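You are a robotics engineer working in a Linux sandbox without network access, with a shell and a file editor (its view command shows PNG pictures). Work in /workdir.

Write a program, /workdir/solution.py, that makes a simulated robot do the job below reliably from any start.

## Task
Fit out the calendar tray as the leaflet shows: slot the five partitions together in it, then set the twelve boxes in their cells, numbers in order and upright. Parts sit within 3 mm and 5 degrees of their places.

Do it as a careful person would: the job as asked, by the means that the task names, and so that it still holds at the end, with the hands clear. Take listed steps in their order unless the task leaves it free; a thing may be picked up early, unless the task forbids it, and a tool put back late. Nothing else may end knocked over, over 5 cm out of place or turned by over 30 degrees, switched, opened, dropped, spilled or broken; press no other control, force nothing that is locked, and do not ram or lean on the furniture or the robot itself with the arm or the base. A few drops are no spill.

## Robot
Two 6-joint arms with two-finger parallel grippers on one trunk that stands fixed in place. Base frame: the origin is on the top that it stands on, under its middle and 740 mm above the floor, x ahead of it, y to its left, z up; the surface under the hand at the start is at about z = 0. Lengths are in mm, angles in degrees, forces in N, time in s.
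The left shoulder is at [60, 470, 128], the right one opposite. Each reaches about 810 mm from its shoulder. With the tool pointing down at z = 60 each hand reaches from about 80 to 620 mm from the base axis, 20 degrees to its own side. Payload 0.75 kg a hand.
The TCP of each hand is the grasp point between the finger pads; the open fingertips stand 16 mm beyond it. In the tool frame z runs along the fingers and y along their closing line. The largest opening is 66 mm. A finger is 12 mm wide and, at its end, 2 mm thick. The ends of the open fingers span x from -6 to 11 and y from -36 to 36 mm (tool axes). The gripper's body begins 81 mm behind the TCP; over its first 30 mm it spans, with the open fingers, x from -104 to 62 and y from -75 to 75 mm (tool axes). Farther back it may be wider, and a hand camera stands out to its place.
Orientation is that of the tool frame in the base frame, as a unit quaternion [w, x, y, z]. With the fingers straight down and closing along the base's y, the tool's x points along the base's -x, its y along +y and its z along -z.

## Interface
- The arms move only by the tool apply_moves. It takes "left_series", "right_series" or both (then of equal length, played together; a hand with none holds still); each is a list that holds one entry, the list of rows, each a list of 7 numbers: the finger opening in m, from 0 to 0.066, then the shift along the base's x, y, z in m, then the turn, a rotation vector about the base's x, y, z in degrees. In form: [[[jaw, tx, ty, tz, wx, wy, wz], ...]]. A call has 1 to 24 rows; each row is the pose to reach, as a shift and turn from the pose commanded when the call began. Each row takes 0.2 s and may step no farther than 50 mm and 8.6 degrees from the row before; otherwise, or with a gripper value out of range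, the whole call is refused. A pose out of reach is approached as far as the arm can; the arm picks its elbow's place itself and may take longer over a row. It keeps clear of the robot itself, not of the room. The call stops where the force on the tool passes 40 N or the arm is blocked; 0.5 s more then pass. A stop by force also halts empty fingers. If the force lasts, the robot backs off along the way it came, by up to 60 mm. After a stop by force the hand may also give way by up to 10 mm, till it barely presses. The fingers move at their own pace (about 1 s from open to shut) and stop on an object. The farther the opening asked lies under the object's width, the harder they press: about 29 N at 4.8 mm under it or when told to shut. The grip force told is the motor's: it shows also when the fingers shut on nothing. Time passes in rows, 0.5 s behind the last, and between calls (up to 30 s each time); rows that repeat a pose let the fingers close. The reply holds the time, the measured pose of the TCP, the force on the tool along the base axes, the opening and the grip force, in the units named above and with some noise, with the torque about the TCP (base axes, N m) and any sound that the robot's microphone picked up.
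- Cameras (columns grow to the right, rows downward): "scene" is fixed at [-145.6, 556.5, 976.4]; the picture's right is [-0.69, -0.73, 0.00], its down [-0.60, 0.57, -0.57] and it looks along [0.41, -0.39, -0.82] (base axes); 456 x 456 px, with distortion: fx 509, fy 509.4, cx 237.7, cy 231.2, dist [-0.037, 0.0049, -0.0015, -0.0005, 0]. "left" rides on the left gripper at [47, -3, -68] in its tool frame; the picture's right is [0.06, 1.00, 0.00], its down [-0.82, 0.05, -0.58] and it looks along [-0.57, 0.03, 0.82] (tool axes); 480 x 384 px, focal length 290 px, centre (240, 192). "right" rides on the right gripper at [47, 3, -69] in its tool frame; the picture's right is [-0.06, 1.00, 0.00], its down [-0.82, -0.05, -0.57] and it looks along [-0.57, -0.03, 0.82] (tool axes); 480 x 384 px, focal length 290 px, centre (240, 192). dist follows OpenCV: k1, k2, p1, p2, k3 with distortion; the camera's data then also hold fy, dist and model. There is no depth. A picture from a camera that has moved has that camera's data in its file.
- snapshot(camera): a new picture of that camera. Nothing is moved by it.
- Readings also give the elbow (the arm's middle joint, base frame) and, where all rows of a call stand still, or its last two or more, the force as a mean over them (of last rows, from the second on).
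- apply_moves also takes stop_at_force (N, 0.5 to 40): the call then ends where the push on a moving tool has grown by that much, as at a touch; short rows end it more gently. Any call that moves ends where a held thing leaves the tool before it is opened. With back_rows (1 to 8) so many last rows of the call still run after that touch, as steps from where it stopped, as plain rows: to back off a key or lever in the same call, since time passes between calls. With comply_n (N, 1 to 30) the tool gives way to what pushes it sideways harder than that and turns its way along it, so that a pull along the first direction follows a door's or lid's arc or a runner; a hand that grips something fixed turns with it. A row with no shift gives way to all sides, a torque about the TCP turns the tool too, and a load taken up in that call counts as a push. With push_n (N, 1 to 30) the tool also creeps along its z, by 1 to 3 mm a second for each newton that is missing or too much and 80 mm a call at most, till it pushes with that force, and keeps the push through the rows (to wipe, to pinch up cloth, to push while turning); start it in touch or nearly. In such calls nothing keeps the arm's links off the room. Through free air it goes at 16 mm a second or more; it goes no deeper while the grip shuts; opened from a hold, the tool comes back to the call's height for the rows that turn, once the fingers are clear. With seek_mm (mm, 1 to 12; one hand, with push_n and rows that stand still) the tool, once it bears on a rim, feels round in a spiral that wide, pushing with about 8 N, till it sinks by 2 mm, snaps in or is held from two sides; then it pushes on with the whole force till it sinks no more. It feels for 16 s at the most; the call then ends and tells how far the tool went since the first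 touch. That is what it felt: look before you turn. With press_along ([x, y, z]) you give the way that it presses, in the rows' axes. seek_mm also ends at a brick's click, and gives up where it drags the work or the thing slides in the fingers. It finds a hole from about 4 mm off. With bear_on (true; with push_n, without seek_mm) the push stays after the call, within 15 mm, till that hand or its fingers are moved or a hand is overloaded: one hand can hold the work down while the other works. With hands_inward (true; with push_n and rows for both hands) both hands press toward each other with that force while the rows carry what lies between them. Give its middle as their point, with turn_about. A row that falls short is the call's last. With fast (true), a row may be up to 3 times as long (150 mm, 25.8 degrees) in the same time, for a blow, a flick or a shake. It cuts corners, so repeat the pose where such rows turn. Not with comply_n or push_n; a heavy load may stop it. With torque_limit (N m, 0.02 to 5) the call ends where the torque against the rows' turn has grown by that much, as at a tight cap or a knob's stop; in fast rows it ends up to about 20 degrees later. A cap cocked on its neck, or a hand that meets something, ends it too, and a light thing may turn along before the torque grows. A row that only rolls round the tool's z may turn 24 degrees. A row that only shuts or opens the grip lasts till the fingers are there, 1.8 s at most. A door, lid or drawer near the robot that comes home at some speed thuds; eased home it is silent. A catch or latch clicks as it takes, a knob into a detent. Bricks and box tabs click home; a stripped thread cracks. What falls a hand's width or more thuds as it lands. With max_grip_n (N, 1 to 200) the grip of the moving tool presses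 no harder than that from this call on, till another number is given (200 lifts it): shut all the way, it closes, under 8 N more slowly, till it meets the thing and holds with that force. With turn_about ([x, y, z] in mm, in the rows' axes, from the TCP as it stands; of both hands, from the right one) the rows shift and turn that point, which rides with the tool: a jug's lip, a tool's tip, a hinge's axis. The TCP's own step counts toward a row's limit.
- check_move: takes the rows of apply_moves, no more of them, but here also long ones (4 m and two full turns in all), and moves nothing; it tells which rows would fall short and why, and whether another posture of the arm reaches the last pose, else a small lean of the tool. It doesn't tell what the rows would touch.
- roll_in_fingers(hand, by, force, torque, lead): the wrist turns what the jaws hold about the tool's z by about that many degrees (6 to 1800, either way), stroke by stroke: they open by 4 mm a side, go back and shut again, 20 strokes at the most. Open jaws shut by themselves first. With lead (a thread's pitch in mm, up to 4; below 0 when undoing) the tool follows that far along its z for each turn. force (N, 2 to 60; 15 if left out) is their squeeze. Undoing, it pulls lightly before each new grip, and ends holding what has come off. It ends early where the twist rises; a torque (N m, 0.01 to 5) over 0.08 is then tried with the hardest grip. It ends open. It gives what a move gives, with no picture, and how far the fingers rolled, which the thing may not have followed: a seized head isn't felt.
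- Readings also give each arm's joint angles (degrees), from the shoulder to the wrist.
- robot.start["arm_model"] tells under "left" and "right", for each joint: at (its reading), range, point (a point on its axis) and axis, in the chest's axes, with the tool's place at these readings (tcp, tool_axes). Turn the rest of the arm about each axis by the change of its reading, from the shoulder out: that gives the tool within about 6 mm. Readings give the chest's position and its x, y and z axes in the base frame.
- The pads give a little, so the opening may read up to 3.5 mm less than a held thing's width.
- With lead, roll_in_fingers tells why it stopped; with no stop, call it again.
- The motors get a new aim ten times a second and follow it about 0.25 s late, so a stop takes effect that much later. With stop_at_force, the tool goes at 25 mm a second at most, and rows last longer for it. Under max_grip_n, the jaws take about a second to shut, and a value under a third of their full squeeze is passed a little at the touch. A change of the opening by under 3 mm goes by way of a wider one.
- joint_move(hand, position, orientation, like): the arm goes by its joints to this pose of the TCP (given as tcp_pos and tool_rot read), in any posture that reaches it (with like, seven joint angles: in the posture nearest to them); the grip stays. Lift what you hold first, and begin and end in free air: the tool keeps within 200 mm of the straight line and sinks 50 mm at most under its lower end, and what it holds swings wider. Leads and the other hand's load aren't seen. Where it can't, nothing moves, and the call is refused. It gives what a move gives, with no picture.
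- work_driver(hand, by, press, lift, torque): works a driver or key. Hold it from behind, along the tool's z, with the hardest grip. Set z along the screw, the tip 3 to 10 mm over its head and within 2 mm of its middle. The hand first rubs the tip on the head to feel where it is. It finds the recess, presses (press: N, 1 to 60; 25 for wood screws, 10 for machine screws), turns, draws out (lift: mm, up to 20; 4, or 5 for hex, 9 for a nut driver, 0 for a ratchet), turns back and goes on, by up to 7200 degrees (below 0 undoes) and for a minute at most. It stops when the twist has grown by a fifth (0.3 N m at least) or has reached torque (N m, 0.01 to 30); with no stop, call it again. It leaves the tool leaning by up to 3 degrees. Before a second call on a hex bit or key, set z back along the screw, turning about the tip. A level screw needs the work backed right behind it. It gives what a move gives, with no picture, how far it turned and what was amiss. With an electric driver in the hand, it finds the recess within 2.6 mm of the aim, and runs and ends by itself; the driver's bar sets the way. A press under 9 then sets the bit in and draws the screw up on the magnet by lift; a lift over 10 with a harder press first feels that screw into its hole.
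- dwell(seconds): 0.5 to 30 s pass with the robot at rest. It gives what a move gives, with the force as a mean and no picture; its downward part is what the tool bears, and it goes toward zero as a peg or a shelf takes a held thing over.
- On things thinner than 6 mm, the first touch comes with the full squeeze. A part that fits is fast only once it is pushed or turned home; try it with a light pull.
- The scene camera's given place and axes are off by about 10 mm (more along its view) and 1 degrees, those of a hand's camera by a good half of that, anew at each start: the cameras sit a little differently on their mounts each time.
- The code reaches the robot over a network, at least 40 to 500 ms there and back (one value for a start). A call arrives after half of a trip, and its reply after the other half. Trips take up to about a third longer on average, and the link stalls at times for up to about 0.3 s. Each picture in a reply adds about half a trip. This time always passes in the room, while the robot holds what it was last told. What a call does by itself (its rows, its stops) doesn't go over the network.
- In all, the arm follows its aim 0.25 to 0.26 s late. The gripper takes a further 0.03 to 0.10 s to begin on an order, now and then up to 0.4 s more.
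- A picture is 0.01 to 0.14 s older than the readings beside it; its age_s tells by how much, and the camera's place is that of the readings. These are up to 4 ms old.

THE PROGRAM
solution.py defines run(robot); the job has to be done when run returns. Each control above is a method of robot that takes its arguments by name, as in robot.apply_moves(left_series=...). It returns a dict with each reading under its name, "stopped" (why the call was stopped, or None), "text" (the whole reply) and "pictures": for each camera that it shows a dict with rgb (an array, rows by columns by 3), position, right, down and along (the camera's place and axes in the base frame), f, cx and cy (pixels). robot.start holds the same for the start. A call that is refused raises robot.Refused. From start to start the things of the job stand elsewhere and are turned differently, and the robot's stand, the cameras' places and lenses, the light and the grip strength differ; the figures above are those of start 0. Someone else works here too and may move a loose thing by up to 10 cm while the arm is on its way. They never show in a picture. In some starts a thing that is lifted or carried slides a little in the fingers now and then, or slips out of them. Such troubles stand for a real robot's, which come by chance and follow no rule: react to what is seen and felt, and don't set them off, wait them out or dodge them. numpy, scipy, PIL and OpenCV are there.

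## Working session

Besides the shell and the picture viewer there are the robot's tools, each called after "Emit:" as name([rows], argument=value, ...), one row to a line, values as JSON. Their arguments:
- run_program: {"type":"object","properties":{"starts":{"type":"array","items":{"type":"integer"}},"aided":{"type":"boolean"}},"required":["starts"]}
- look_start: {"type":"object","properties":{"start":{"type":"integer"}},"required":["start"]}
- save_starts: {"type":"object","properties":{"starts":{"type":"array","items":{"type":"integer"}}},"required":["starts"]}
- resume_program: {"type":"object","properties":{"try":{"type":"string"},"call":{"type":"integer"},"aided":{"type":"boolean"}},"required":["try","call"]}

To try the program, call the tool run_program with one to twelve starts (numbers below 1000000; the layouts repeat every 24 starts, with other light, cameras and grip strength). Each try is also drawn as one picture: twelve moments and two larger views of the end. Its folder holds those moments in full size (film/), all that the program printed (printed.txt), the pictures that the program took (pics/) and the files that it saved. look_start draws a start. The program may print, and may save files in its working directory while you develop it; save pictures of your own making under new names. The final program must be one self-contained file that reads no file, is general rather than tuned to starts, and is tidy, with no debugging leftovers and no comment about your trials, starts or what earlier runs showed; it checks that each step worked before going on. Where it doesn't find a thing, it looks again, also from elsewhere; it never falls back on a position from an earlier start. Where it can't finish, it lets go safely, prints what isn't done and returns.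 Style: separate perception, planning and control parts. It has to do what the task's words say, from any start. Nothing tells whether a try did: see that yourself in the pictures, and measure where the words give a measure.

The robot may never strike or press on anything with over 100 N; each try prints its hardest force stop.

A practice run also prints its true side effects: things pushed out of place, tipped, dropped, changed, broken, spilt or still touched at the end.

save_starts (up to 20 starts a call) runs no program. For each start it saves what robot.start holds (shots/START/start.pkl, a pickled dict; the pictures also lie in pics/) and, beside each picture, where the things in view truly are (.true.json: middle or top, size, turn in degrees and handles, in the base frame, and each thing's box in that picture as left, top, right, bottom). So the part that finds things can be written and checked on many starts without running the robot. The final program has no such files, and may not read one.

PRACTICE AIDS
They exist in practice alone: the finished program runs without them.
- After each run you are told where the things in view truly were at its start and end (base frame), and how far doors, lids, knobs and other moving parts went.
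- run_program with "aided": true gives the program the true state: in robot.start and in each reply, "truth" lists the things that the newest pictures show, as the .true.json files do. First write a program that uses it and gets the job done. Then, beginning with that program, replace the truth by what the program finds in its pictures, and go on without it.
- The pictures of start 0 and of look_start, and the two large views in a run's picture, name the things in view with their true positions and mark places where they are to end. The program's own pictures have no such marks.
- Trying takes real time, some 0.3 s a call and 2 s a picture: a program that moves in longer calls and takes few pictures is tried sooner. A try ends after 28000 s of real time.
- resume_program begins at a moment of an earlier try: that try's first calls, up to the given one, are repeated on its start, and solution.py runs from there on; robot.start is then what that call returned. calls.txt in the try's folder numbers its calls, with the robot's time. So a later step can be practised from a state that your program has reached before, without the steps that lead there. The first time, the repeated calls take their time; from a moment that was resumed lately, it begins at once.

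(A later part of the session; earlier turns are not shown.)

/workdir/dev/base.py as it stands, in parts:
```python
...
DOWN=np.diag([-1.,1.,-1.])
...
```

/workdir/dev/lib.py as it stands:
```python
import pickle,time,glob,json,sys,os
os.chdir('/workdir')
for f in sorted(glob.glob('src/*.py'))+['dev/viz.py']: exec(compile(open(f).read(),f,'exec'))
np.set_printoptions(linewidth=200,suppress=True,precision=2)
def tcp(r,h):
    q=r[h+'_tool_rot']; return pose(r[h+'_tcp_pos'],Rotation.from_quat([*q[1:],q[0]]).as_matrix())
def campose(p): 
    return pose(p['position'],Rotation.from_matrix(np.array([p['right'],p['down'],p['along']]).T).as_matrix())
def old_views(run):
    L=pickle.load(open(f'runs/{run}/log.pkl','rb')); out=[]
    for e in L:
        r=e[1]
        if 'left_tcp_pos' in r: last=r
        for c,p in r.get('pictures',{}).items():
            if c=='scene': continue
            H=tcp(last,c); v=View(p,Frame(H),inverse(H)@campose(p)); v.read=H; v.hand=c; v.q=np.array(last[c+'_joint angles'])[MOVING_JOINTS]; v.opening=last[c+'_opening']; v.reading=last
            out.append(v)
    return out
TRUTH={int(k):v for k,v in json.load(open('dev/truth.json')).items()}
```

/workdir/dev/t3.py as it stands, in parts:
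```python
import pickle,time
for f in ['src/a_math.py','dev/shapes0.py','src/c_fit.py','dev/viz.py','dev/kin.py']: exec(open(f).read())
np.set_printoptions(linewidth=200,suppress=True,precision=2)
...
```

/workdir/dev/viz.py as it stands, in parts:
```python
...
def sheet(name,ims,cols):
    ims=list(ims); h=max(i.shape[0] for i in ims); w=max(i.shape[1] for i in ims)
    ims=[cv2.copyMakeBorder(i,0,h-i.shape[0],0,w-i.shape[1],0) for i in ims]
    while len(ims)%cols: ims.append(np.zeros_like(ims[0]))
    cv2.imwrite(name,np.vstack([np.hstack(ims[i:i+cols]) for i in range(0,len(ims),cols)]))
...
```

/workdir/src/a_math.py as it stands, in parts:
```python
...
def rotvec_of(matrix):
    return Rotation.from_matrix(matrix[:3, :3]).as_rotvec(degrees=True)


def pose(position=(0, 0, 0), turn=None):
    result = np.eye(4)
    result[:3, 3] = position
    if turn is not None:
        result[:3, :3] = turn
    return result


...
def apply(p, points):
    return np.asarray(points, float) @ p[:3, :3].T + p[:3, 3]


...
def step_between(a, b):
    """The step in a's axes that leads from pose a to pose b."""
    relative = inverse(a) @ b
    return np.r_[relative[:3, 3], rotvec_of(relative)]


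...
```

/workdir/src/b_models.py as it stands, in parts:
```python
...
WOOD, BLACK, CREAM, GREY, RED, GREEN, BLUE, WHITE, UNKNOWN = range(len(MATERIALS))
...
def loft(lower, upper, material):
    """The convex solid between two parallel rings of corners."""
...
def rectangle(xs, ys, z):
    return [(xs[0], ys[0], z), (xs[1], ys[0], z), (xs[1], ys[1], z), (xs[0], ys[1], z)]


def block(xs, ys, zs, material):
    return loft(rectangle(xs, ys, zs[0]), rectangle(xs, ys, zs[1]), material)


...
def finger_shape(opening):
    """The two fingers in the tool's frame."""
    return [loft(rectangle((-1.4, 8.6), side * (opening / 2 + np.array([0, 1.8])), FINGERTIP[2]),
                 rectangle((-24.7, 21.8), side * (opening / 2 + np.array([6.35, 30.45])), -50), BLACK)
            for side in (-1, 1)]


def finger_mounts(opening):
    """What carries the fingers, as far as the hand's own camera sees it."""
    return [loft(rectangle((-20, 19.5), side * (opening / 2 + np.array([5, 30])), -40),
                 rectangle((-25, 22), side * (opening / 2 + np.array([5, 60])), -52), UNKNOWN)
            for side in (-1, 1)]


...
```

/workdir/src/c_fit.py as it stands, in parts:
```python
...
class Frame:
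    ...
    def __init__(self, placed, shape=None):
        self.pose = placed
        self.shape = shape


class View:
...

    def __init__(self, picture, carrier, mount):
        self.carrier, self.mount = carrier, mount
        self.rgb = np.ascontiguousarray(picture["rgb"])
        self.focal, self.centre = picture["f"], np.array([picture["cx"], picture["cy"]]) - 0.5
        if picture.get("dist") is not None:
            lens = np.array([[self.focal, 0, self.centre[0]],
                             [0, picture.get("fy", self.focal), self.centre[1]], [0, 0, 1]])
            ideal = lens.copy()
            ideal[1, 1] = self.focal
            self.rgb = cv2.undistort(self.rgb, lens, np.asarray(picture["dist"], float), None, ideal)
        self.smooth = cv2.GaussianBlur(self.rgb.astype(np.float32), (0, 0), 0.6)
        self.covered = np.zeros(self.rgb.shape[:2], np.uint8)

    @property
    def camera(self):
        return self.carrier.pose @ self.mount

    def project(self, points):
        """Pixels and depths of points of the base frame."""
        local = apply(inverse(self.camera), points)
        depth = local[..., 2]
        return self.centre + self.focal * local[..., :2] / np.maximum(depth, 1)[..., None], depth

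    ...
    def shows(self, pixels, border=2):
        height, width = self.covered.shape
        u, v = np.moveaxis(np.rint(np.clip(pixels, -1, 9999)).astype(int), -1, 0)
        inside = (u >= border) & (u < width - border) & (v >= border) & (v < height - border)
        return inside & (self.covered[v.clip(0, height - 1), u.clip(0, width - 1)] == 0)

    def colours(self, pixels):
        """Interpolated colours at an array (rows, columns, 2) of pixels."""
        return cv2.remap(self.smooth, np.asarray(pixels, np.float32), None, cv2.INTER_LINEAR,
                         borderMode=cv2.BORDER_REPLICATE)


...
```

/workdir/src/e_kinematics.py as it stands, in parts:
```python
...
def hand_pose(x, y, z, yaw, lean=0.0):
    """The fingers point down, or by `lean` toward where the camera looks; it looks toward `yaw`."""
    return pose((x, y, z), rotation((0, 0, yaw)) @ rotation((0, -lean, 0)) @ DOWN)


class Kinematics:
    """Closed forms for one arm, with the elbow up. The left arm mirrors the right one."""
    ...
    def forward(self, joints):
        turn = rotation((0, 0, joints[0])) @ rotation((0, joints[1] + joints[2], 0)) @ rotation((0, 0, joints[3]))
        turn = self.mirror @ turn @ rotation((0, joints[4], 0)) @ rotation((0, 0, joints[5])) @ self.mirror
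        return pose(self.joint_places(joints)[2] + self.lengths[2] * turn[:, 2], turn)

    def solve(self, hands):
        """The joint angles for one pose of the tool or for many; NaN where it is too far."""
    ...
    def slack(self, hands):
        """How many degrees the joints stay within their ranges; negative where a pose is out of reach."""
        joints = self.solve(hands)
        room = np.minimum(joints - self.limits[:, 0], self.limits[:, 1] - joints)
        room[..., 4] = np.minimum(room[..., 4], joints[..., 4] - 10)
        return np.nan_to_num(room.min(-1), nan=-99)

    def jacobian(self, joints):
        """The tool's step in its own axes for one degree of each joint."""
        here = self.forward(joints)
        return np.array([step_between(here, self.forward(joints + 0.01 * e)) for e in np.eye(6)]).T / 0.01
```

View /workdir/view/a.png

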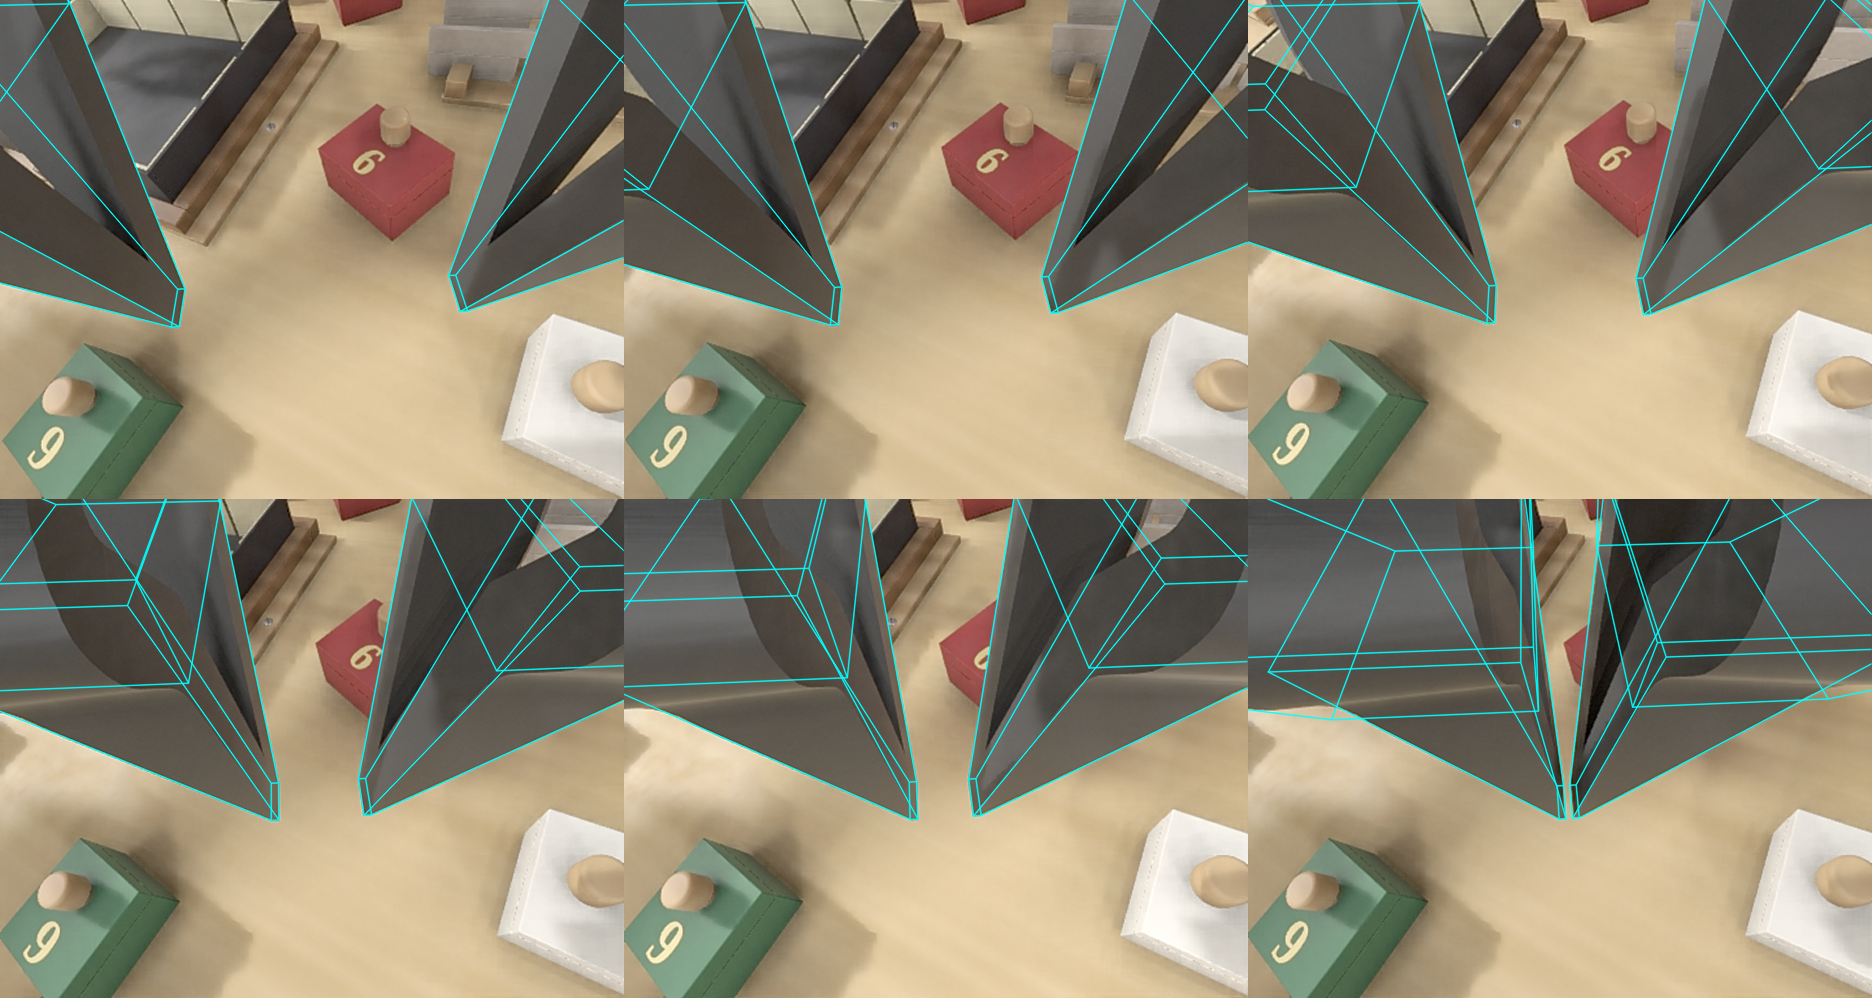

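```bash
cd /workdir; cat > dev/plot.py <<'E'
def plot(series,w=600,h=330,title='',lines=False):
    im=np.full((h,w,3),255,np.uint8)
    X=np.concatenate([s[0] for s in series]);Y=np.concatenate([s[1] for s in series])
    x0,x1,y0,y1=X.min(),X.max(),Y.min(),Y.max()
    P=lambda x,y:(int(45+(x-x0)/(x1-x0+1e-9)*(w-60)),int(h-25-(y-y0)/(y1-y0+1e-9)*(h-50)))
    def ticks(a,b):
        st=10**np.floor(np.log10((b-a+1e-9)/4)); st*= 5 if (b-a)/st>25 else 2 if (b-a)/st>10 else 1
        return np.arange(np.ceil(a/st),b/st)*st
    for x in ticks(x0,x1): cv2.line(im,P(x,y0),P(x,y1),(225,225,225)); cv2.putText(im,f'{x:.3g}',(P(x,y0)[0]-10,h-8),0,.4,(0,0,0))
    for y in ticks(y0,y1): cv2.line(im,P(x0,y),P(x1,y),(225,225,225)); cv2.putText(im,f'{y:.3g}',(2,P(x0,y)[1]+4),0,.4,(0,0,0))
    for (x,y),c in zip(series,[(200,0,0),(0,0,220),(0,150,0),(0,150,220),(150,0,150),(0,0,0)]*3):
        pts=[P(a,b) for a,b in zip(x,y)]
        for p in pts: cv2.circle(im,p,2,c,-1)
        if lines: cv2.polylines(im,[np.array(pts)],False,c)
    cv2.putText(im,title,(50,15),0,.5,(0,0,0))
    return im
E
cat > dev/t9.py <<'E'
exec(open('/workdir/dev/lib.py').read());exec(open('dev/plot.py').read())
L=pickle.load(open('runs/005_start0/log.pkl','rb'))
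st=L[0][1];k=Kinematics(st['arm_model']['right'],st['chest position'])
R=[]
for tag,r,c in L[1:]:
    if 'right_tcp_pos' not in r: continue
    R.append((tag,k.solve(pose(*c['right'])),k.solve(tcp(r,'right'))))
ims=[]
for j in range(6):
    S=[]
    for T in ('rand','step','dwell'):
        I=[i for i in range(1,len(R)) if R[i][0]==T]
        S.append((np.array([R[i][1][j]-R[i-1][2][j] for i in I]),np.array([R[i][1][j]-R[i][2][j] for i in I])))
    ims.append(plot(S,title=f'J{j+1} lag after vs (cmd - previous meas)'))
sheet('view/a.png',ims,3)
E
python3 dev/t9.py
```

```text
(no output)
```

View /workdir/view/a.png

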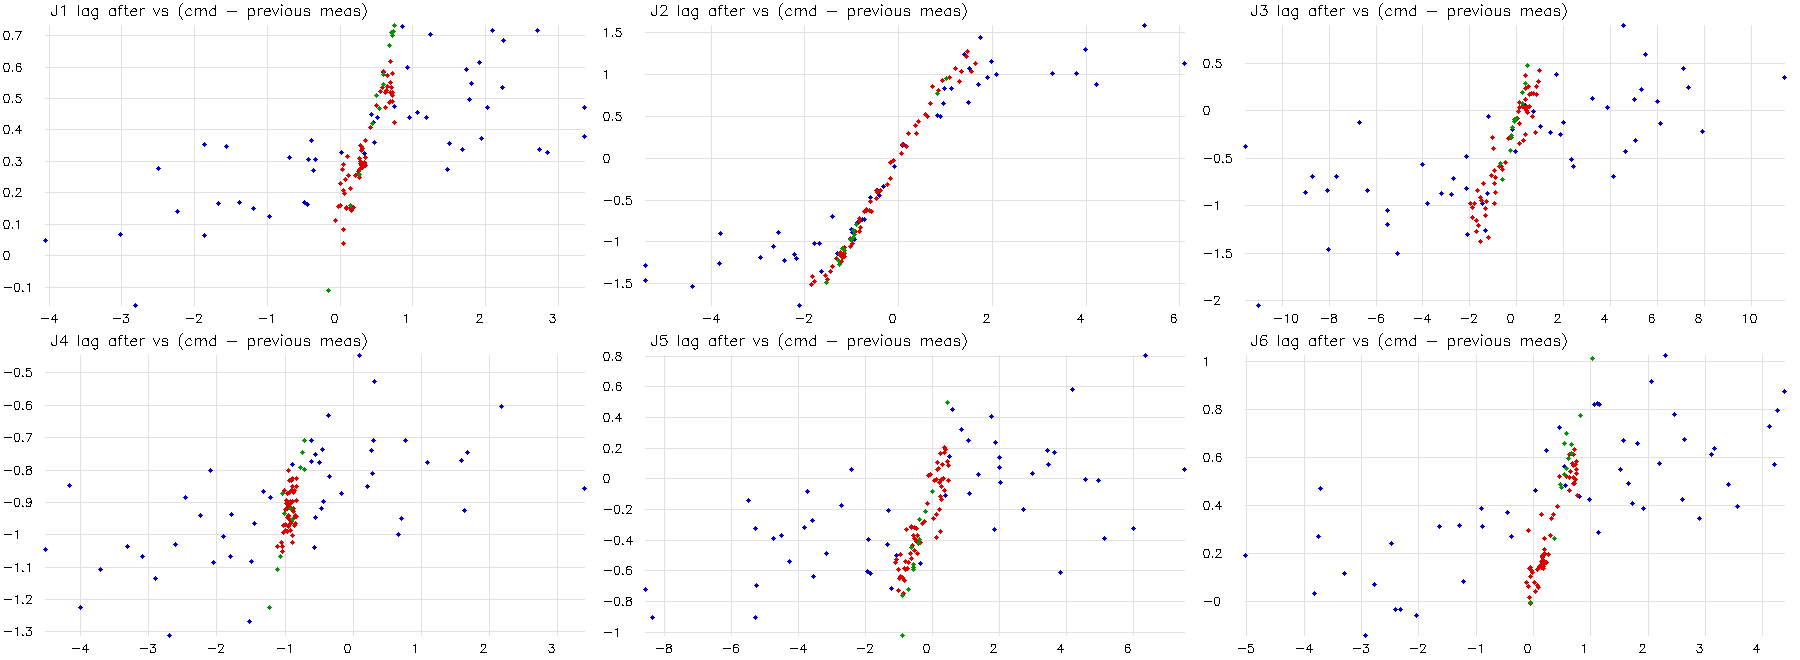

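```bash
cd /workdir; cat > dev/t9.py <<'E'
exec(open('/workdir/dev/lib.py').read());exec(open('dev/plot.py').read())
L=pickle.load(open('runs/005_start0/log.pkl','rb'))
st=L[0][1];k=Kinematics(st['arm_model']['right'],st['chest position'])
R=[]
def torques(k,r,h):
    H=tcp(r,h);q=k.solve(H);J=k.jacobian(q)
    F=H[:3,:3].T@r[h+'_force'];T=H[:3,:3].T@r[h+'_torque']
    return J[:3].T@F/RAD/1000+J[3:].T@T
for tag,r,c in L[1:]:
    if 'right_tcp_pos' not in r: continue
    C=pose(*c['right']); C[:3,:3]=C[:3,:3]@tcp(st,'right')[:3,:3].T@DOWN
    R.append((tag,k.solve(C),k.solve(tcp(r,'right')),torques(k,r,'right')))
ims=[]
for j in range(6):
    S=[]
    for T in ('rand','step','dwell'):
        I=[i for i in range(1,len(R)) if R[i][0]==T]
        S.append((np.array([R[i][1][j]-R[i][2][j] for i in I]),np.array([R[i][3][j] for i in I])))
    ims.append(plot(S,title=f'J{j+1} torque vs lag'))
I=[i for i in range(1,len(R)) if R[i][0]=='step']
for j in range(6):
    ims.append(plot([(np.array(I),np.array([R[i][1][j] for i in I])),(np.array(I),np.array([R[i][2][j] for i in I]))],title=f'J{j+1}',lines=True))
sheet('view/a.png',ims,3)
E
python3 dev/t9.py
```

```text
(no output)
```

View /workdir/view/a.png

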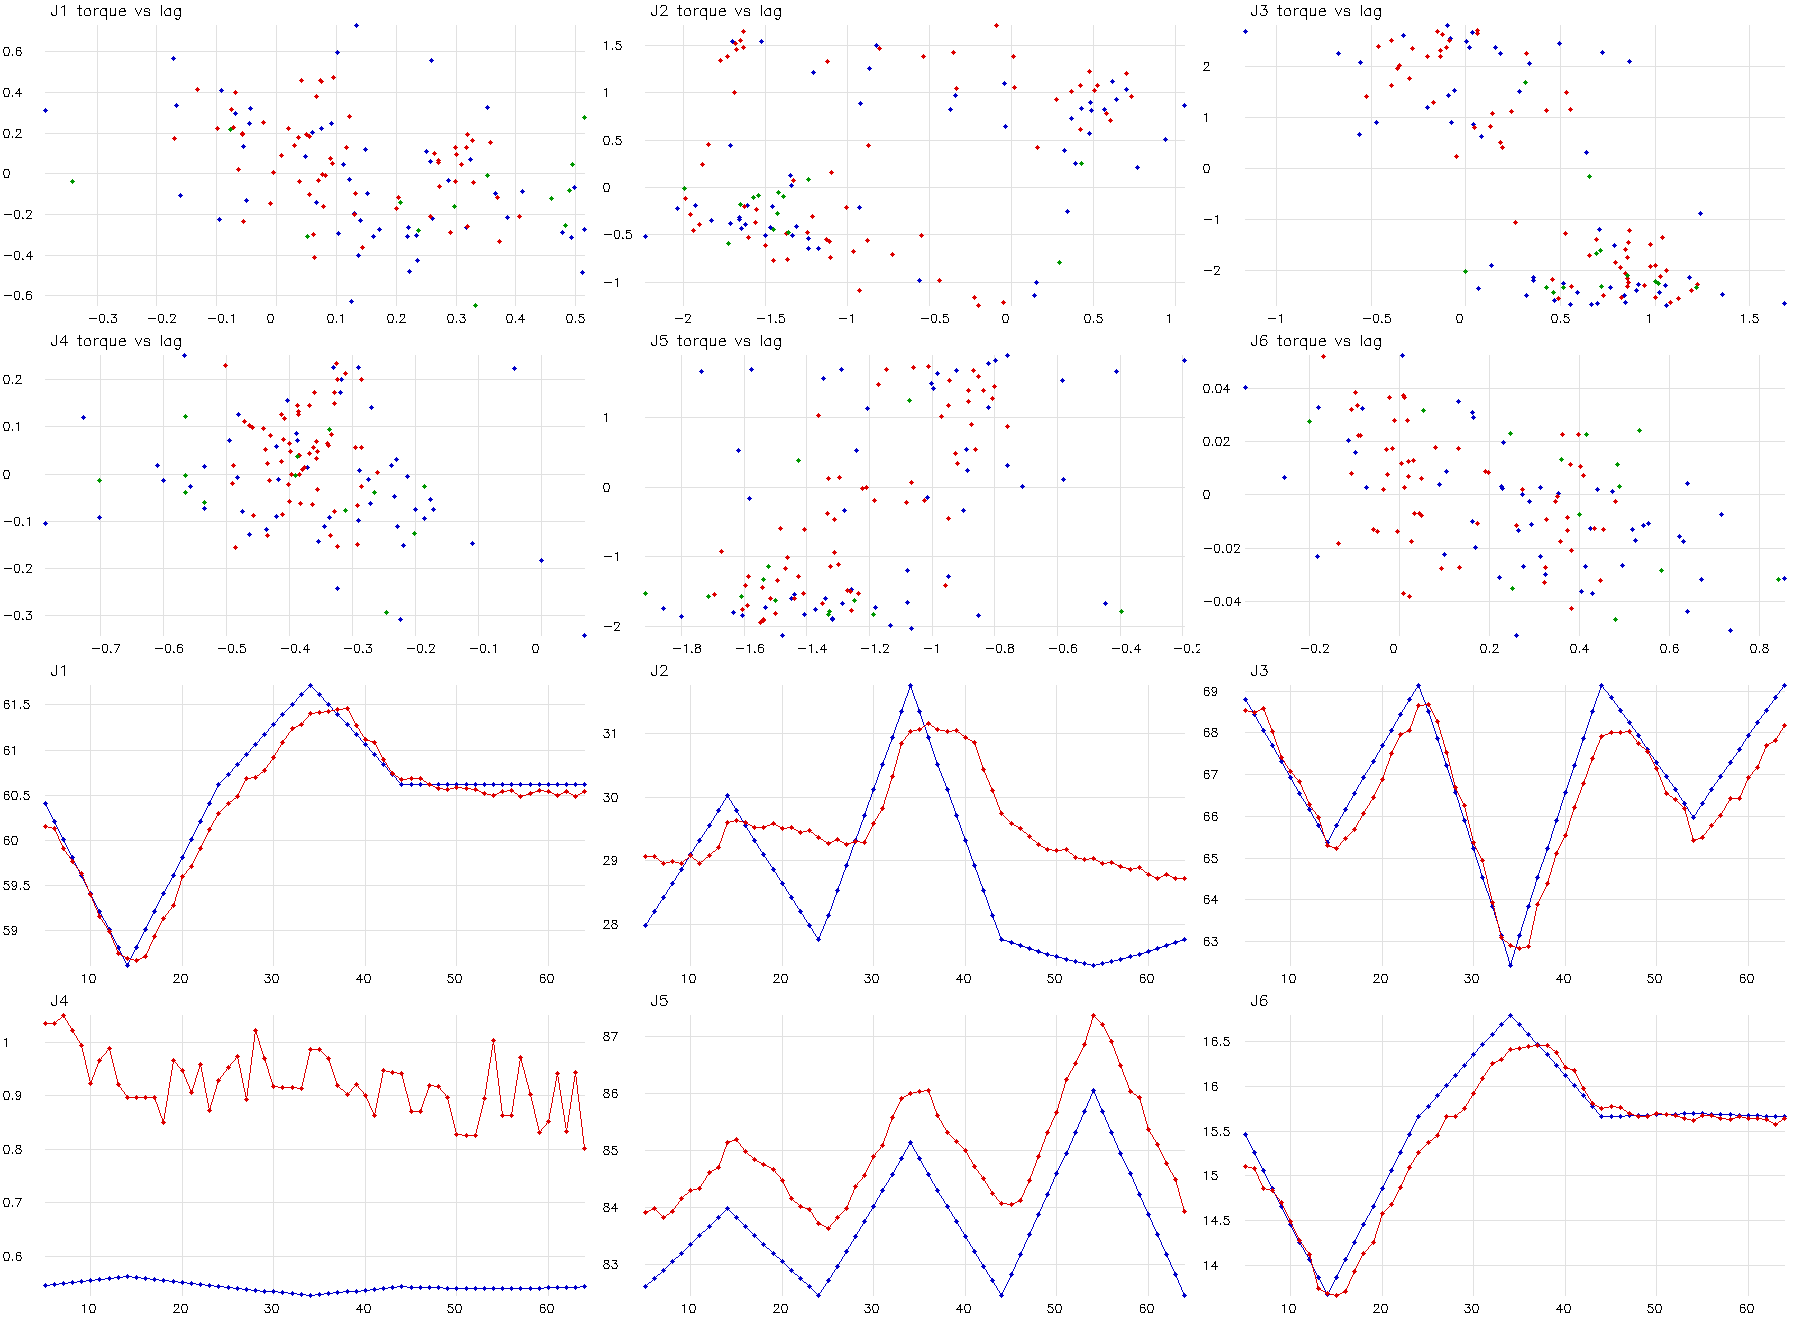

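```bash
cd /workdir; python3 - <<'E'
import re
s=open('src/b_models.py').read()
a=s.index('    return [loft(rectangle((-20, 19.5)'); b=s.index('TRAY = ')
s=s[:a]+'''    return [block((-25, 22), (side * (opening / 2 + 4), side * 80), (-52, -38.5), UNKNOWN) for side in (-1, 1)]


'''+s[b:]
open('src/b_models.py','w').write(s)
s=open('src/c_fit.py').read()
a=s.index('    def __init__(self, picture, carrier, mount):'); b=s.index('    @property\n    def camera')
s=s[:a]+'''    def __init__(self, picture, carrier, mount):
        self.carrier, self.mount = carrier, mount
        self.rgb = np.ascontiguousarray(picture["rgb"])
        self.focal, self.centre = picture["f"], np.array([picture["cx"], picture["cy"]]) - 0.5
        self.smooth = cv2.GaussianBlur(self.rgb.astype(np.float32), (0, 0), 0.6)
        self.covered = np.zeros(self.rgb.shape[:2], np.uint8)

'''+s[b:]
s=s.replace('''    def colours(self, pixels):''','''    def cover(self, placed, shape, margin):
        """Leaves out the pixels of these solids, and `margin` more around them."""
        for solid in shape:
            pixels, depth = self.project(apply(placed, solid.corners))
            if depth.max() > 1:
                hull = cv2.convexHull(np.rint(pixels.clip(-2e4, 2e4)).astype(np.int32))
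                cv2.fillConvexPoly(self.covered, hull, 1)
                cv2.polylines(self.covered, [hull], True, 1, 2 * margin)

    def colours(self, pixels):''')
open('src/c_fit.py','w').write(s)
E
cat > dev/t10.py <<'E'
exec(open('/workdir/dev/lib.py').read())
st=pickle.load(open('shots/0/start.pkl','rb'))
k=Kinematics(st['arm_model']['right'],st['chest position'])
v=old_views('005_start0')[0]; assert v.hand=='right' or 1
v=[x for x in old_views('005_start0') if x.hand=='right'][0]
v.cover(v.carrier.pose,finger_shape(66)+finger_mounts(66),4)
G=np.array([(x,y) for x in range(30,661,20) for y in range(-630,41,20) if np.hypot(x-60,y+470)>130 and np.hypot(x,y)>80 and np.hypot(x-60,y+470)<650 and not (x>510 and y>-150)],float)
off=np.array([(a,b,z) for a in (-30,30) for b in (-30,30) for z in (0,40)])
P=np.c_[G,0*G[:,0]][:,None]+off
C=[];cov=[]
for x in range(140,401,40):
  for y in range(-500,-59,40):
    for z in (230,280):
      for yaw in range(-180,180,20):
        for lean in (0,-15):
            H=hand_pose(x,y,z,yaw,lean)
            if k.slack(H)<8 or np.hypot(x,y)<220 or np.hypot(x-60,y+470)<220: continue
            v.carrier.pose=H
            px,d=v.project(P)
            c=v.camera[:3,3]; r=np.hypot(*(G-c[:2]).T)
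            ok=v.shows(px).all(1)&(d.min(1)>50)&(r<c[2]*1.0)
            C.append((x,y,z,yaw,lean));cov.append(ok)
cov=np.array(cov);print(cov.shape)
rng=np.random.default_rng(0)
for n in (5,6,7):
    best=None
    for rep in range(6):
        S=list(rng.integers(0,len(C),n))
        for it in range(4*n):
            i=it%n; cnt=cov[[s for j,s in enumerate(S) if j!=i]].sum(0)
            w=np.where(cnt==0,1,np.where(cnt==1,.15,0))
            S[i]=int(np.argmax(cov@w))
        cnt=cov[S].sum(0);sc=(cnt>0).mean()
        if best is None or sc>best[0]: best=(sc,(cnt>1).mean(),S,G[cnt==0])
    print(n,best[:2],[(C[s],int(k.solve(hand_pose(*C[s]))[5])) for s in best[2]]); print(best[3].astype(int).tolist()[:40])
E
python3 dev/t10.py
```

```text
(3678, 910)
5 (np.float64(0.9461538461538461), np.float64(0.2813186813186813)) [((380, -380, 280, 40, -15), -22), ((340, -500, 280, 0, -15), -5), ((220, -60, 280, 0, -15), 68), ((260, -340, 280, -80, -15), 102), ((340, -220, 280, 160, -15), -112)]
[[30, -630], [30, -610], [30, -330], [30, -310], [30, -290], [30, -90], [50, -630], [50, -610], [50, -290], [70, -630], [70, -610], [70, -290], [90, -630], [90, -610], [90, -290], [90, 10], [90, 30], [110, -630], [110, -610], [110, 30], [130, -630], [130, -610], [130, -590], [150, -570], [150, -370], [150, -270], [170, -390], [170, -370], [170, -270], [230, 30], [250, 30], [270, 30], [290, 30], [310, 30], [330, 30], [350, 30], [410, -250], [410, -230], [430, -630], [430, -210]]
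6 (np.float64(0.9802197802197802), np.float64(0.3824175824175824)) [((340, -420, 280, 20, -15), -8), ((260, -340, 280, -100, -15), 123), ((340, -180, 280, -160, -15), -150), ((340, -260, 280, 40, -15), -2), ((340, -500, 280, -20, -15), 12), ((380, -60, 280, -180, -15), -128)]
[[30, -630], [30, -610], [30, -330], [30, -310], [30, -90], [50, -630], [50, -610], [50, -90], [70, -630], [90, -630], [350, 30], [370, 30], [630, -250], [650, -630], [650, -290], [650, -270], [650, -250], [650, -230]]
7 (np.float64(0.987912087912088), np.float64(0.5835164835164836)) [((340, -500, 280, 0, -15), -5), ((180, -260, 280, 100, -15), -35), ((340, -260, 280, 0, -15), 34), ((340, -140, 280, -160, -15), -147), ((220, -60, 280, 0, -15), 68), ((380, -340, 280, -60, -15), 76), ((260, -340, 280, -100, -15), 123)]
[[30, -630], [30, -610], [30, -270], [50, -630], [50, -610], [70, -630], [90, -630], [150, -370], [470, -370], [510, -390], [650, -630]]
```

```bash
cd /workdir; sed -i 's/for y in range(-500,-59,40)/for y in range(-510,-149,40)/; s/for z in (230,280)/for z in (280,)/; s/for n in (5,6,7)/for n in (6,6,7)/; s/for rep in range(6)/for rep in range(25)/; s/for lean in (0,-15)/for lean in (-10,-20)/' dev/t10.py; python3 dev/t10.py
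```

```text
(1484, 910)
6 (np.float64(0.9648351648351648), np.float64(0.46593406593406594)) [((340, -510, 280, 0, -20), -7), ((380, -390, 280, 40, -10), -24), ((340, -270, 280, 80, -20), -41), ((300, -190, 280, -180, -20), -121), ((340, -150, 280, 160, -20), -104), ((260, -350, 280, -80, -20), 96)]
[[30, -630], [30, -610], [50, -630], [50, -610], [70, -630], [70, -610], [90, -630], [90, -610], [110, -630], [110, -610], [130, -610], [130, -590], [150, -370], [150, -350], [170, -390], [170, -370], [170, -350], [410, 30], [430, -230], [470, -630], [470, 30], [610, -150], [630, -170], [650, -630], [650, -610], [650, -590], [650, -570], [650, -550], [650, -530], [650, -510], [650, -490], [650, -210]]
6 (np.float64(0.9681318681318681), np.float64(0.43736263736263736)) [((380, -390, 280, 40, -10), -24), ((340, -150, 280, 160, -20), -104), ((260, -350, 280, -80, -20), 96), ((380, -270, 280, 80, -10), -46), ((300, -190, 280, -160, -20), -144), ((340, -510, 280, 0, -20), -7)]
[[30, -630], [30, -610], [30, -90], [50, -630], [50, -610], [70, -630], [70, -610], [90, -630], [90, -610], [110, -630], [110, -610], [130, -610], [130, -590], [170, -390], [170, -370], [230, 30], [250, 10], [470, -630], [610, -150], [630, -170], [650, -630], [650, -610], [650, -590], [650, -570], [650, -550], [650, -530], [650, -510], [650, -490], [650, -210]]
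7 (np.float64(0.9846153846153847), np.float64(0.5197802197802198)) [((380, -470, 280, 0, -10), 0), ((380, -390, 280, 40, -10), -24), ((380, -270, 280, 80, -10), -46), ((300, -190, 280, -180, -20), -121), ((340, -510, 280, -20, -20), 10), ((260, -350, 280, -100, -10), 124), ((220, -270, 280, 100, -20), -42)]
[[30, -630], [30, -610], [50, -630], [50, -610], [70, -630], [90, -630], [90, 30], [110, 30], [130, 30], [150, 30], [610, -150], [630, -630], [630, -170], [650, -210]]
```

```bash
cd /workdir; cat > dev/ctl0.py <<'E'

import pickle,time
np.set_printoptions(linewidth=200,suppress=True,precision=2)
def tcp(r,h):
    q=r[h+'_tool_rot']; return pose(r[h+'_tcp_pos'],Rotation.from_quat([*q[1:],q[0]]).as_matrix())
def quat(H):
    q=Rotation.from_matrix(H[:3,:3]).as_quat(); return [float(q[3]),*map(float,q[:3])]
def mirrored(H):
    M=np.diag([1.,-1,1,1]); return M@H@M
class Ctl:
    def __init__(s,robot):
        s.r=robot; s.last=robot.start; s.log=[('start',robot.start,None)]
        s.K={h:Kinematics(robot.start['arm_model'][h],robot.start['chest position']) for h in ('left','right')}
        s.told={h:s.K[h].solve(pose(robot.start[h+'_tcp_pos'],DOWN)) for h in s.K}; s.jaw={h:66 for h in s.K}
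    def q(s,h): return s.K[h].solve(tcp(s.last,h))
    def rec(s,tag,rep):
        if 'left_tcp_pos' in rep: s.last=rep
        s.log.append((tag,rep,{h:q.copy() for h,q in s.told.items()})); return rep
    def path(s,h,q0,q1,n):
        k=s.K[h]; A,B=k.forward(q0),k.forward(q1)
        cyl=lambda H:np.array([math.hypot(*(H[:2,3]-k.shoulder[:2])),math.atan2(*(H[1::-1,3]-k.shoulder[1::-1])),H[2,3]])
        out=[]
        for t in np.arange(1,n+1)/n:
            r,a,z=cyl(A)+t*(cyl(B)-cyl(A))
            out.append(pose((k.shoulder[0]+r*math.cos(a),k.shoulder[1]+r*math.sin(a),z),k.forward(q0+t*(q1-q0))[:3,:3]))
        return out
    def go(s,goals,hold=0,step=45,n=1,tag='move',**kw):
        for h,q in goals.items():
            P=[s.K[h].forward(s.told[h])]+s.path(h,s.told[h],q,8)
            d=np.array([step_between(a,b) for a,b in zip(P,P[1:])])
            n=max(n,math.ceil(8*np.linalg.norm(d[:,:3],axis=1).max()/step),math.ceil(8*np.linalg.norm(d[:,3:],axis=1).max()/7.5))
        P={h:s.path(h,s.told[h],q,n) for h,q in goals.items()}
        P={h:p+p[-1:]*hold for h,p in P.items()}
        for i in range(0,n+hold,20):
            ser={}
            for h,p in P.items():
                A=s.K[h].forward(s.told[h])
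                ser[h+'_series']=[[[float(x) for x in (s.jaw[h]/1000,*(B[:3,3]-A[:3,3])/1000,*rotvec_of(B[:3,:3]@A[:3,:3].T))] for B in p[i:i+20]]]
                s.told[h]=s.K[h].solve(p[i:i+20][-1])
            rep=s.rec(tag,s.r.apply_moves(**ser,**kw))
            if rep['stopped']: print('STOP',rep['stopped'])
        return rep
    def both(s,H,**kw): return s.go({'right':s.K['right'].solve(H),'left':s.K['left'].solve(mirrored(H))},**kw)
    def to(s,h,H,**kw):
        assert s.K[h].slack(H)>0,(h,H,s.K[h].solve(H))
        return s.go({h:s.K[h].solve(H)},**kw)
    def snap(s,c,tag=''): return s.rec('snap '+tag,s.r.snapshot(camera=c))
    def save(s,name='log.pkl'): pickle.dump(s.log,open(name,'wb'))
E
cat > dev/e3.py <<'E'
def run(robot):
    c=Ctl(robot); h='right'; k=c.K[h]
    c.to('left',hand_pose(300,350,220,0))
    H=hand_pose(310,-20,130,45)
    r=c.rec('jm',robot.joint_move(hand=h,position=list(map(float,H[:3,3])),orientation=quat(H))); c.told[h]=k.solve(H); print(r['text']); print(c.told[h]-c.q(h))
    for i in range(8): c.go({h:c.told[h]},tag='zero')
    for sg in (1,-1):
        for i in range(30): c.go({h:c.told[h]+sg*np.array([.05,0,0,.05,.05,.05])},tag='wrist')
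    for sg in (1,-1):
        for i in range(30): c.go({h:c.told[h]+sg*np.array([0,.15,-.1,0,0,0])},tag='heavy')
    q=k.solve(H)
    for n,hold in ((1,0),(1,2),(4,0),(4,2),(10,0)):
        for i in range(6):
            c.go({h:q-np.array([1.5,4,-3,1.5,2,1.5])},tag='back')
            c.go({h:q},n=n,hold=hold,tag=f'rep{n}_{hold}')
    for i in range(6):
        c.go({h:q-np.array([1.5,4,-3,1.5,2,1.5])},tag='back')
        c.go({h:q},n=2,tag='rep_stop',stop_at_force=39)
    for i in range(3):
        c.go({h:q-np.array([1.5,4,-3,1.5,2,1.5])},tag='back')
        c.told[h]=q.copy(); c.rec('jm2',robot.joint_move(hand=h,position=list(map(float,H[:3,3])),orientation=quat(H)))
    print(robot.check_move(right_series=[[[0.066,0.01,0,0,0,0,0]]]))
    print(robot.check_move(right_series=[[[0.066,0.5,0,0,0,0,0]]]))
    c.save()
E
cat src/a_math.py src/e_kinematics.py dev/ctl0.py dev/e3.py > solution.py
```

```text
(no output)
```

Emit:
run_program(starts=[1], aided=true)

```text
start 1: the program ran to its end; ended at 216 s after 210 calls; force stops 0; side effects: none; picture: runs/006_start1/film.png
truly, at the start (base frame, mm): long partition middle [372.0, 277.0, 21.0], turned -95.0 degrees; long partition middle [407.0, 274.0, 21.0], turned -95.0 degrees; short partition middle [401.0, -309.0, 21.0], turned -102.0 degrees; short partition middle [436.0, -317.0, 21.0], turned -102.0 degrees; short partition middle [471.0, -324.0, 21.0], turned -102.0 degrees; number one box middle [289.0, -364.0, 26.0], turned -82.0 degrees; number two box middle [99.0, 35.0, 26.0], turned -128.0 degrees; number three box middle [165.0, -345.0, 26.0], turned -122.0 degrees; number four box middle [307.0, -220.0, 26.0], turned -74.0 degrees; number five box middle [111.0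, -52.0, 26.0], turned 57.0 degrees; number six box middle [174.0, -214.0, 26.0], turned 80.0 degrees; number seven box middle [158.0, 216.0, 26.0], turned -47.0 degrees; number eight box middle [204.0, 302.0, 26.0], turned 75.0 degrees; number nine box middle [454.0, -462.0, 26.0], turned -109.0 degrees; number ten box middle [297.0, 448.0, 26.0], turned 6.0 degrees; number eleven box middle [283.0, -447.0, 26.0], turned 110.0 degrees
truly, at the end (base frame, mm): long partition middle [372.0, 277.0, 21.0], turned -95.0 degrees; long partition middle [407.0, 274.0, 21.0], turned -95.0 degrees; short partition middle [401.0, -309.0, 21.0], turned -102.0 degrees; short partition middle [436.0, -317.0, 21.0], turned -102.0 degrees; short partition middle [471.0, -324.0, 21.0], turned -102.0 degrees; number one box middle [289.0, -364.0, 26.0], turned -82.0 degrees; number two box middle [99.0, 35.0, 26.0], turned -128.0 degrees; number three box middle [165.0, -345.0, 26.0], turned -122.0 degrees; number four box middle [307.0, -220.0, 26.0], turned -74.0 degrees; number five box middle [111.0, -52.0, 26.0], turned 57.0 degrees; number six box middle [174.0, -214.0, 26.0], turned 80.0 degrees; number seven box middle [158.0, 216.0, 26.0], turned -47.0 degrees; number eight box middle [204.0, 302.0, 26.0], turned 75.0 degrees; number nine box middle [454.0, -462.0, 26.0], turned -109.0 degrees; number ten box middle [297.0, 448.0, 26.0], turned 6.0 degrees; number eleven box middle [283.0, -447.0, 26.0], turned 110.0 degrees
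s; no clear posture reaches the last pose from here)', 'right hand would fall short': 'row 1 (row 1: the arm is stretched; short by 397.0 mm and 0.0 degrees; no clear posture reaches the last pose from here)', 'truth': [{'name': 'long partition', 'centre': [372.0, 277.0, 21.0], 'size': [218.0, 3.0, 32.0], 'yaw': -95.0, 'tilt': 0, 'foot_top_z': [5.0, 37.0]}, {'name': 'long partition', 'centre': [407.0, 274.0, 21.0], 'size': [218.0, 3.0, 32.0], 'yaw': -95.0, 'tilt': 0, 'foot_top_z': [5.0, 37.0]}, {'name': 'short partition', 'centre': [401.0, -309.0, 21.0], 'size': [155.0, 3.0, 32.0], 'yaw': -102.0, 'tilt': 0, 'foot_top_z': [5.0, 37.0]}, {'name': 'short partition', 'centre': [436.0, -317.0, 21.0], 'size': [155.0, 3.0, 32.0], 'yaw': -102.0, 'tilt': 0, 'foot_top_z': [5.0, 37.0]}, {'name': 'short partition', 'centre': [471.0, -324.0, 21.0], 'size': [155.0, 3.0, 32.0], 'yaw': -102.0, 'tilt': 0, 'foot_top_z': [5.0, 37.0]}, {'name': 'number one box', 'centre': [289.0, -364.0, 26.0], 'size': [44.0, 48.0, 51.0], 'yaw': -82.0, 'tilt': 0, 'foot_top_z': [0.0, 51.0]}, {'name': 'number two box', 'centre': [99.0, 35.0, 26.0], 'size': [54.0, 48.0, 51.0], 'yaw': -128.0, 'tilt': 0, 'foot_top_z': [0.0, 51.0]}, {'name': 'number three box', 'centre': [165.0, -345.0, 26.0], 'size': [54.0, 48.0, 51.0], 'yaw': -122.0, 'tilt': 0, 'foot_top_z': [0.0, 51.0]}, {'name': 'number four box', 'centre': [307.0, -220.0, 26.0], 'size': [44.0, 48.0, 51.0], 'yaw': -74.0, 'tilt': 0, 'foot_top_z': [0.0, 51.0]}, {'name': 'number five box', 'centre': [111.0, -52.0, 26.0], 'size': [44.0, 42.0, 51.0], 'yaw': 57.0, 'tilt': 0, 'foot_top_z': [0.0, 51.0]}, {'name': 'number six box', 'centre': [174.0, -214.0, 26.0], 'size': [54.0, 42.0, 51.0], 'yaw': 80.0, 'tilt': 0, 'foot_top_z': [0.0, 51.0]}, {'name': 'number seven box',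 'centre': [158.0, 216.0, 26.0], 'size': [54.0, 42.0, 51.0], 'yaw': -47.0, 'tilt': 0, 'foot_top_z': [0.0, 51.0]}, {'name': 'number eight box', 'centre': [204.0, 302.0, 26.0], 'size': [44.0, 42.0, 51.0], 'yaw': 75.0, 'tilt': 0, 'foot_top_z': [0.0, 51.0]}, {'name': 'number nine box', 'centre': [454.0, -462.0, 26.0], 'size': [44.0, 48.0, 51.0], 'yaw': -109.0, 'tilt': 0, 'foot_top_z': [0.0, 51.0]}, {'name': 'number ten box', 'centre': [297.0, 448.0, 26.0], 'size': [54.0, 48.0, 51.0], 'yaw': 6.0, 'tilt': 0, 'foot_top_z': [0.0, 51.0]}, {'name': 'number eleven box', 'centre': [283.0, -447.0, 26.0], 'size': [54.0, 48.0, 51.0], 'yaw': 110.0, 'tilt': 0, 'foot_top_z': [0.0, 51.0]}], 'pictures': {}}
```

```bash
cd /workdir; cut -c1-400 runs/006_start1/printed.txt | head -30; cat > dev/t9.py <<'E'
exec(open('/workdir/dev/lib.py').read());exec(open('dev/plot.py').read())
L=pickle.load(open('runs/006_start1/log.pkl','rb'))
st=L[0][1];k=Kinematics(st['arm_model']['right'],st['chest position'])
R=[(tag,c['right'],(k.solve(tcp(r,'right'))+np.array(r['right_joint angles'])[MOVING_JOINTS])/2,np.array(r['right_tcp_pos'])) for tag,r,c in L[1:]]
ims=[]
I=[i for i in range(1,len(R)) if R[i][0] in('zero','wrist','heavy','jm')]
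for j in range(6):
    ims.append(plot([(np.array(I),np.array([R[i][1][j] for i in I])),(np.array(I),np.array([R[i][2][j] for i in I]))],title=f'J{j+1}',lines=True))
sheet('view/a.png',ims,3)
for T in dict.fromkeys(r[0] for r in R):
    if T[:3] in('rep','jm2','zer'):
        A=np.array([np.r_[r[1]-r[2],r[3]-k.forward(r[1])[:3,3]] for r in R if r[0]==T]); print(T,A.mean(0),A.std(0))
E
python3 dev/t9.py
```

```text
time_s: 3.4
left_tcp_pos: [300.8, 351.1, 222.8]
left_tool_rot: [-0.008, 0.0, 1.0, 0.003]
left_force: [5.9, -4.1, 3.2]
left_torque: [0.08, 0.16, -0.01]
left_opening: 66.1
left_finger_force: 0.1
left_joint angles: [26.2, -16.5, 0.0, 108.4, 0.1, 89.0, 26.2]
left_elbow: [36.0, 483.1, 435.2]
right_tcp_pos: [309.1, -24.7, 123.3]
right_tool_rot: [-0.011, -0.378, 0.926, -0.008]
right_force: [-5.4, -8.7, -1.0]
right_torque: [-0.18, 0.06, 0.01]
right_opening: 66.2
right_finger_force: 0.2
right_joint angles: [60.7, 33.8, 0.0, 60.3, 0.1, 87.5, 16.3]
right_elbow: [168.1, -281.1, 347.3]
chest position: [0.0, 0.1, 127.9]
chest axes: [[1.0, 0.0, 0.0], [0.0, 1.0, 0.0], [0.0, 0.0, 1.0]]
[ 0.19 -0.32 -0.74 -0.07 -0.49 -0.39]
{'stopped': None, 'text': 'every row is in reach', 'every row is in reach': '', 'truth': [{'name': 'long partition', 'centre': [372.0, 277.0, 21.0], 'size': [218.0, 3.0, 32.0], 'yaw': -95.0, 'tilt': 0, 'foot_top_z': [5.0, 37.0]}, {'name': 'long partition', 'centre': [407.0, 274.0, 21.0], 'size': [218.0, 3.0, 32.0], 'yaw': -95.0, 'tilt': 0, 'foot_top_z': [5.0, 37.0]}, {'name': 'short partition', 'c
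{'stopped': None, 'text': 'right hand would fall short: row 1 (row 1: the arm is stretched; short by 397.0 mm and 0.0 degrees; no clear posture reaches the last pose from here)', 'right hand would fall short': 'row 1 (row 1: the arm is stretched; short by 397.0 mm and 0.0 degrees; no clear posture reaches the last pose from here)', 'truth': [{'name': 'long partition', 'centre': [372.0, 277.0, 21.0
zero [ 0.14 -0.46 -0.45 -0.09 -0.43 -0.26 -0.76 -3.28 -6.4 ] [0.01 0.06 0.13 0.01 0.04 0.02 0.07 0.58 0.21]
rep1_0 [ 0.14 -0.2  -1.02  0.19  0.31  0.26  0.38 -3.47 -7.12] [0.1  0.1  0.13 0.1  0.1  0.1  0.65 0.24 0.53]
rep1_2 [ 0.12 -0.3  -0.92  0.07  0.27  0.26 -0.15 -2.83 -7.48] [0.04 0.12 0.22 0.12 0.24 0.09 0.44 0.24 0.54]
rep4_0 [ 0.16 -0.31 -0.81  0.14  0.13  0.28  0.42 -3.23 -7.1 ] [0.01 0.05 0.1  0.04 0.14 0.05 0.18 0.4  0.32]
rep4_2 [ 0.14 -0.41 -0.72  0.14  0.15  0.34  0.33 -2.75 -7.37] [0.01 0.12 0.23 0.05 0.26 0.02 0.18 0.11 0.27]
rep10_0 [ 0.14 -0.18 -0.99  0.14  0.37  0.35  0.32 -3.05 -6.88] [0.07 0.07 0.14 0.1  0.1  0.07 0.2  0.41 0.51]
rep_stop [ 0.12 -0.26 -0.86  0.17  0.23  0.24  0.32 -2.93 -6.82] [0.04 0.15 0.25 0.05 0.2  0.09 0.27 0.36 0.39]
jm2 [ 0.16 -0.32 -0.78  0.12  0.11  0.33  0.43 -3.33 -7.03] [0.01 0.04 0.14 0.02 0.1  0.09 0.12 0.19 0.25]
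```

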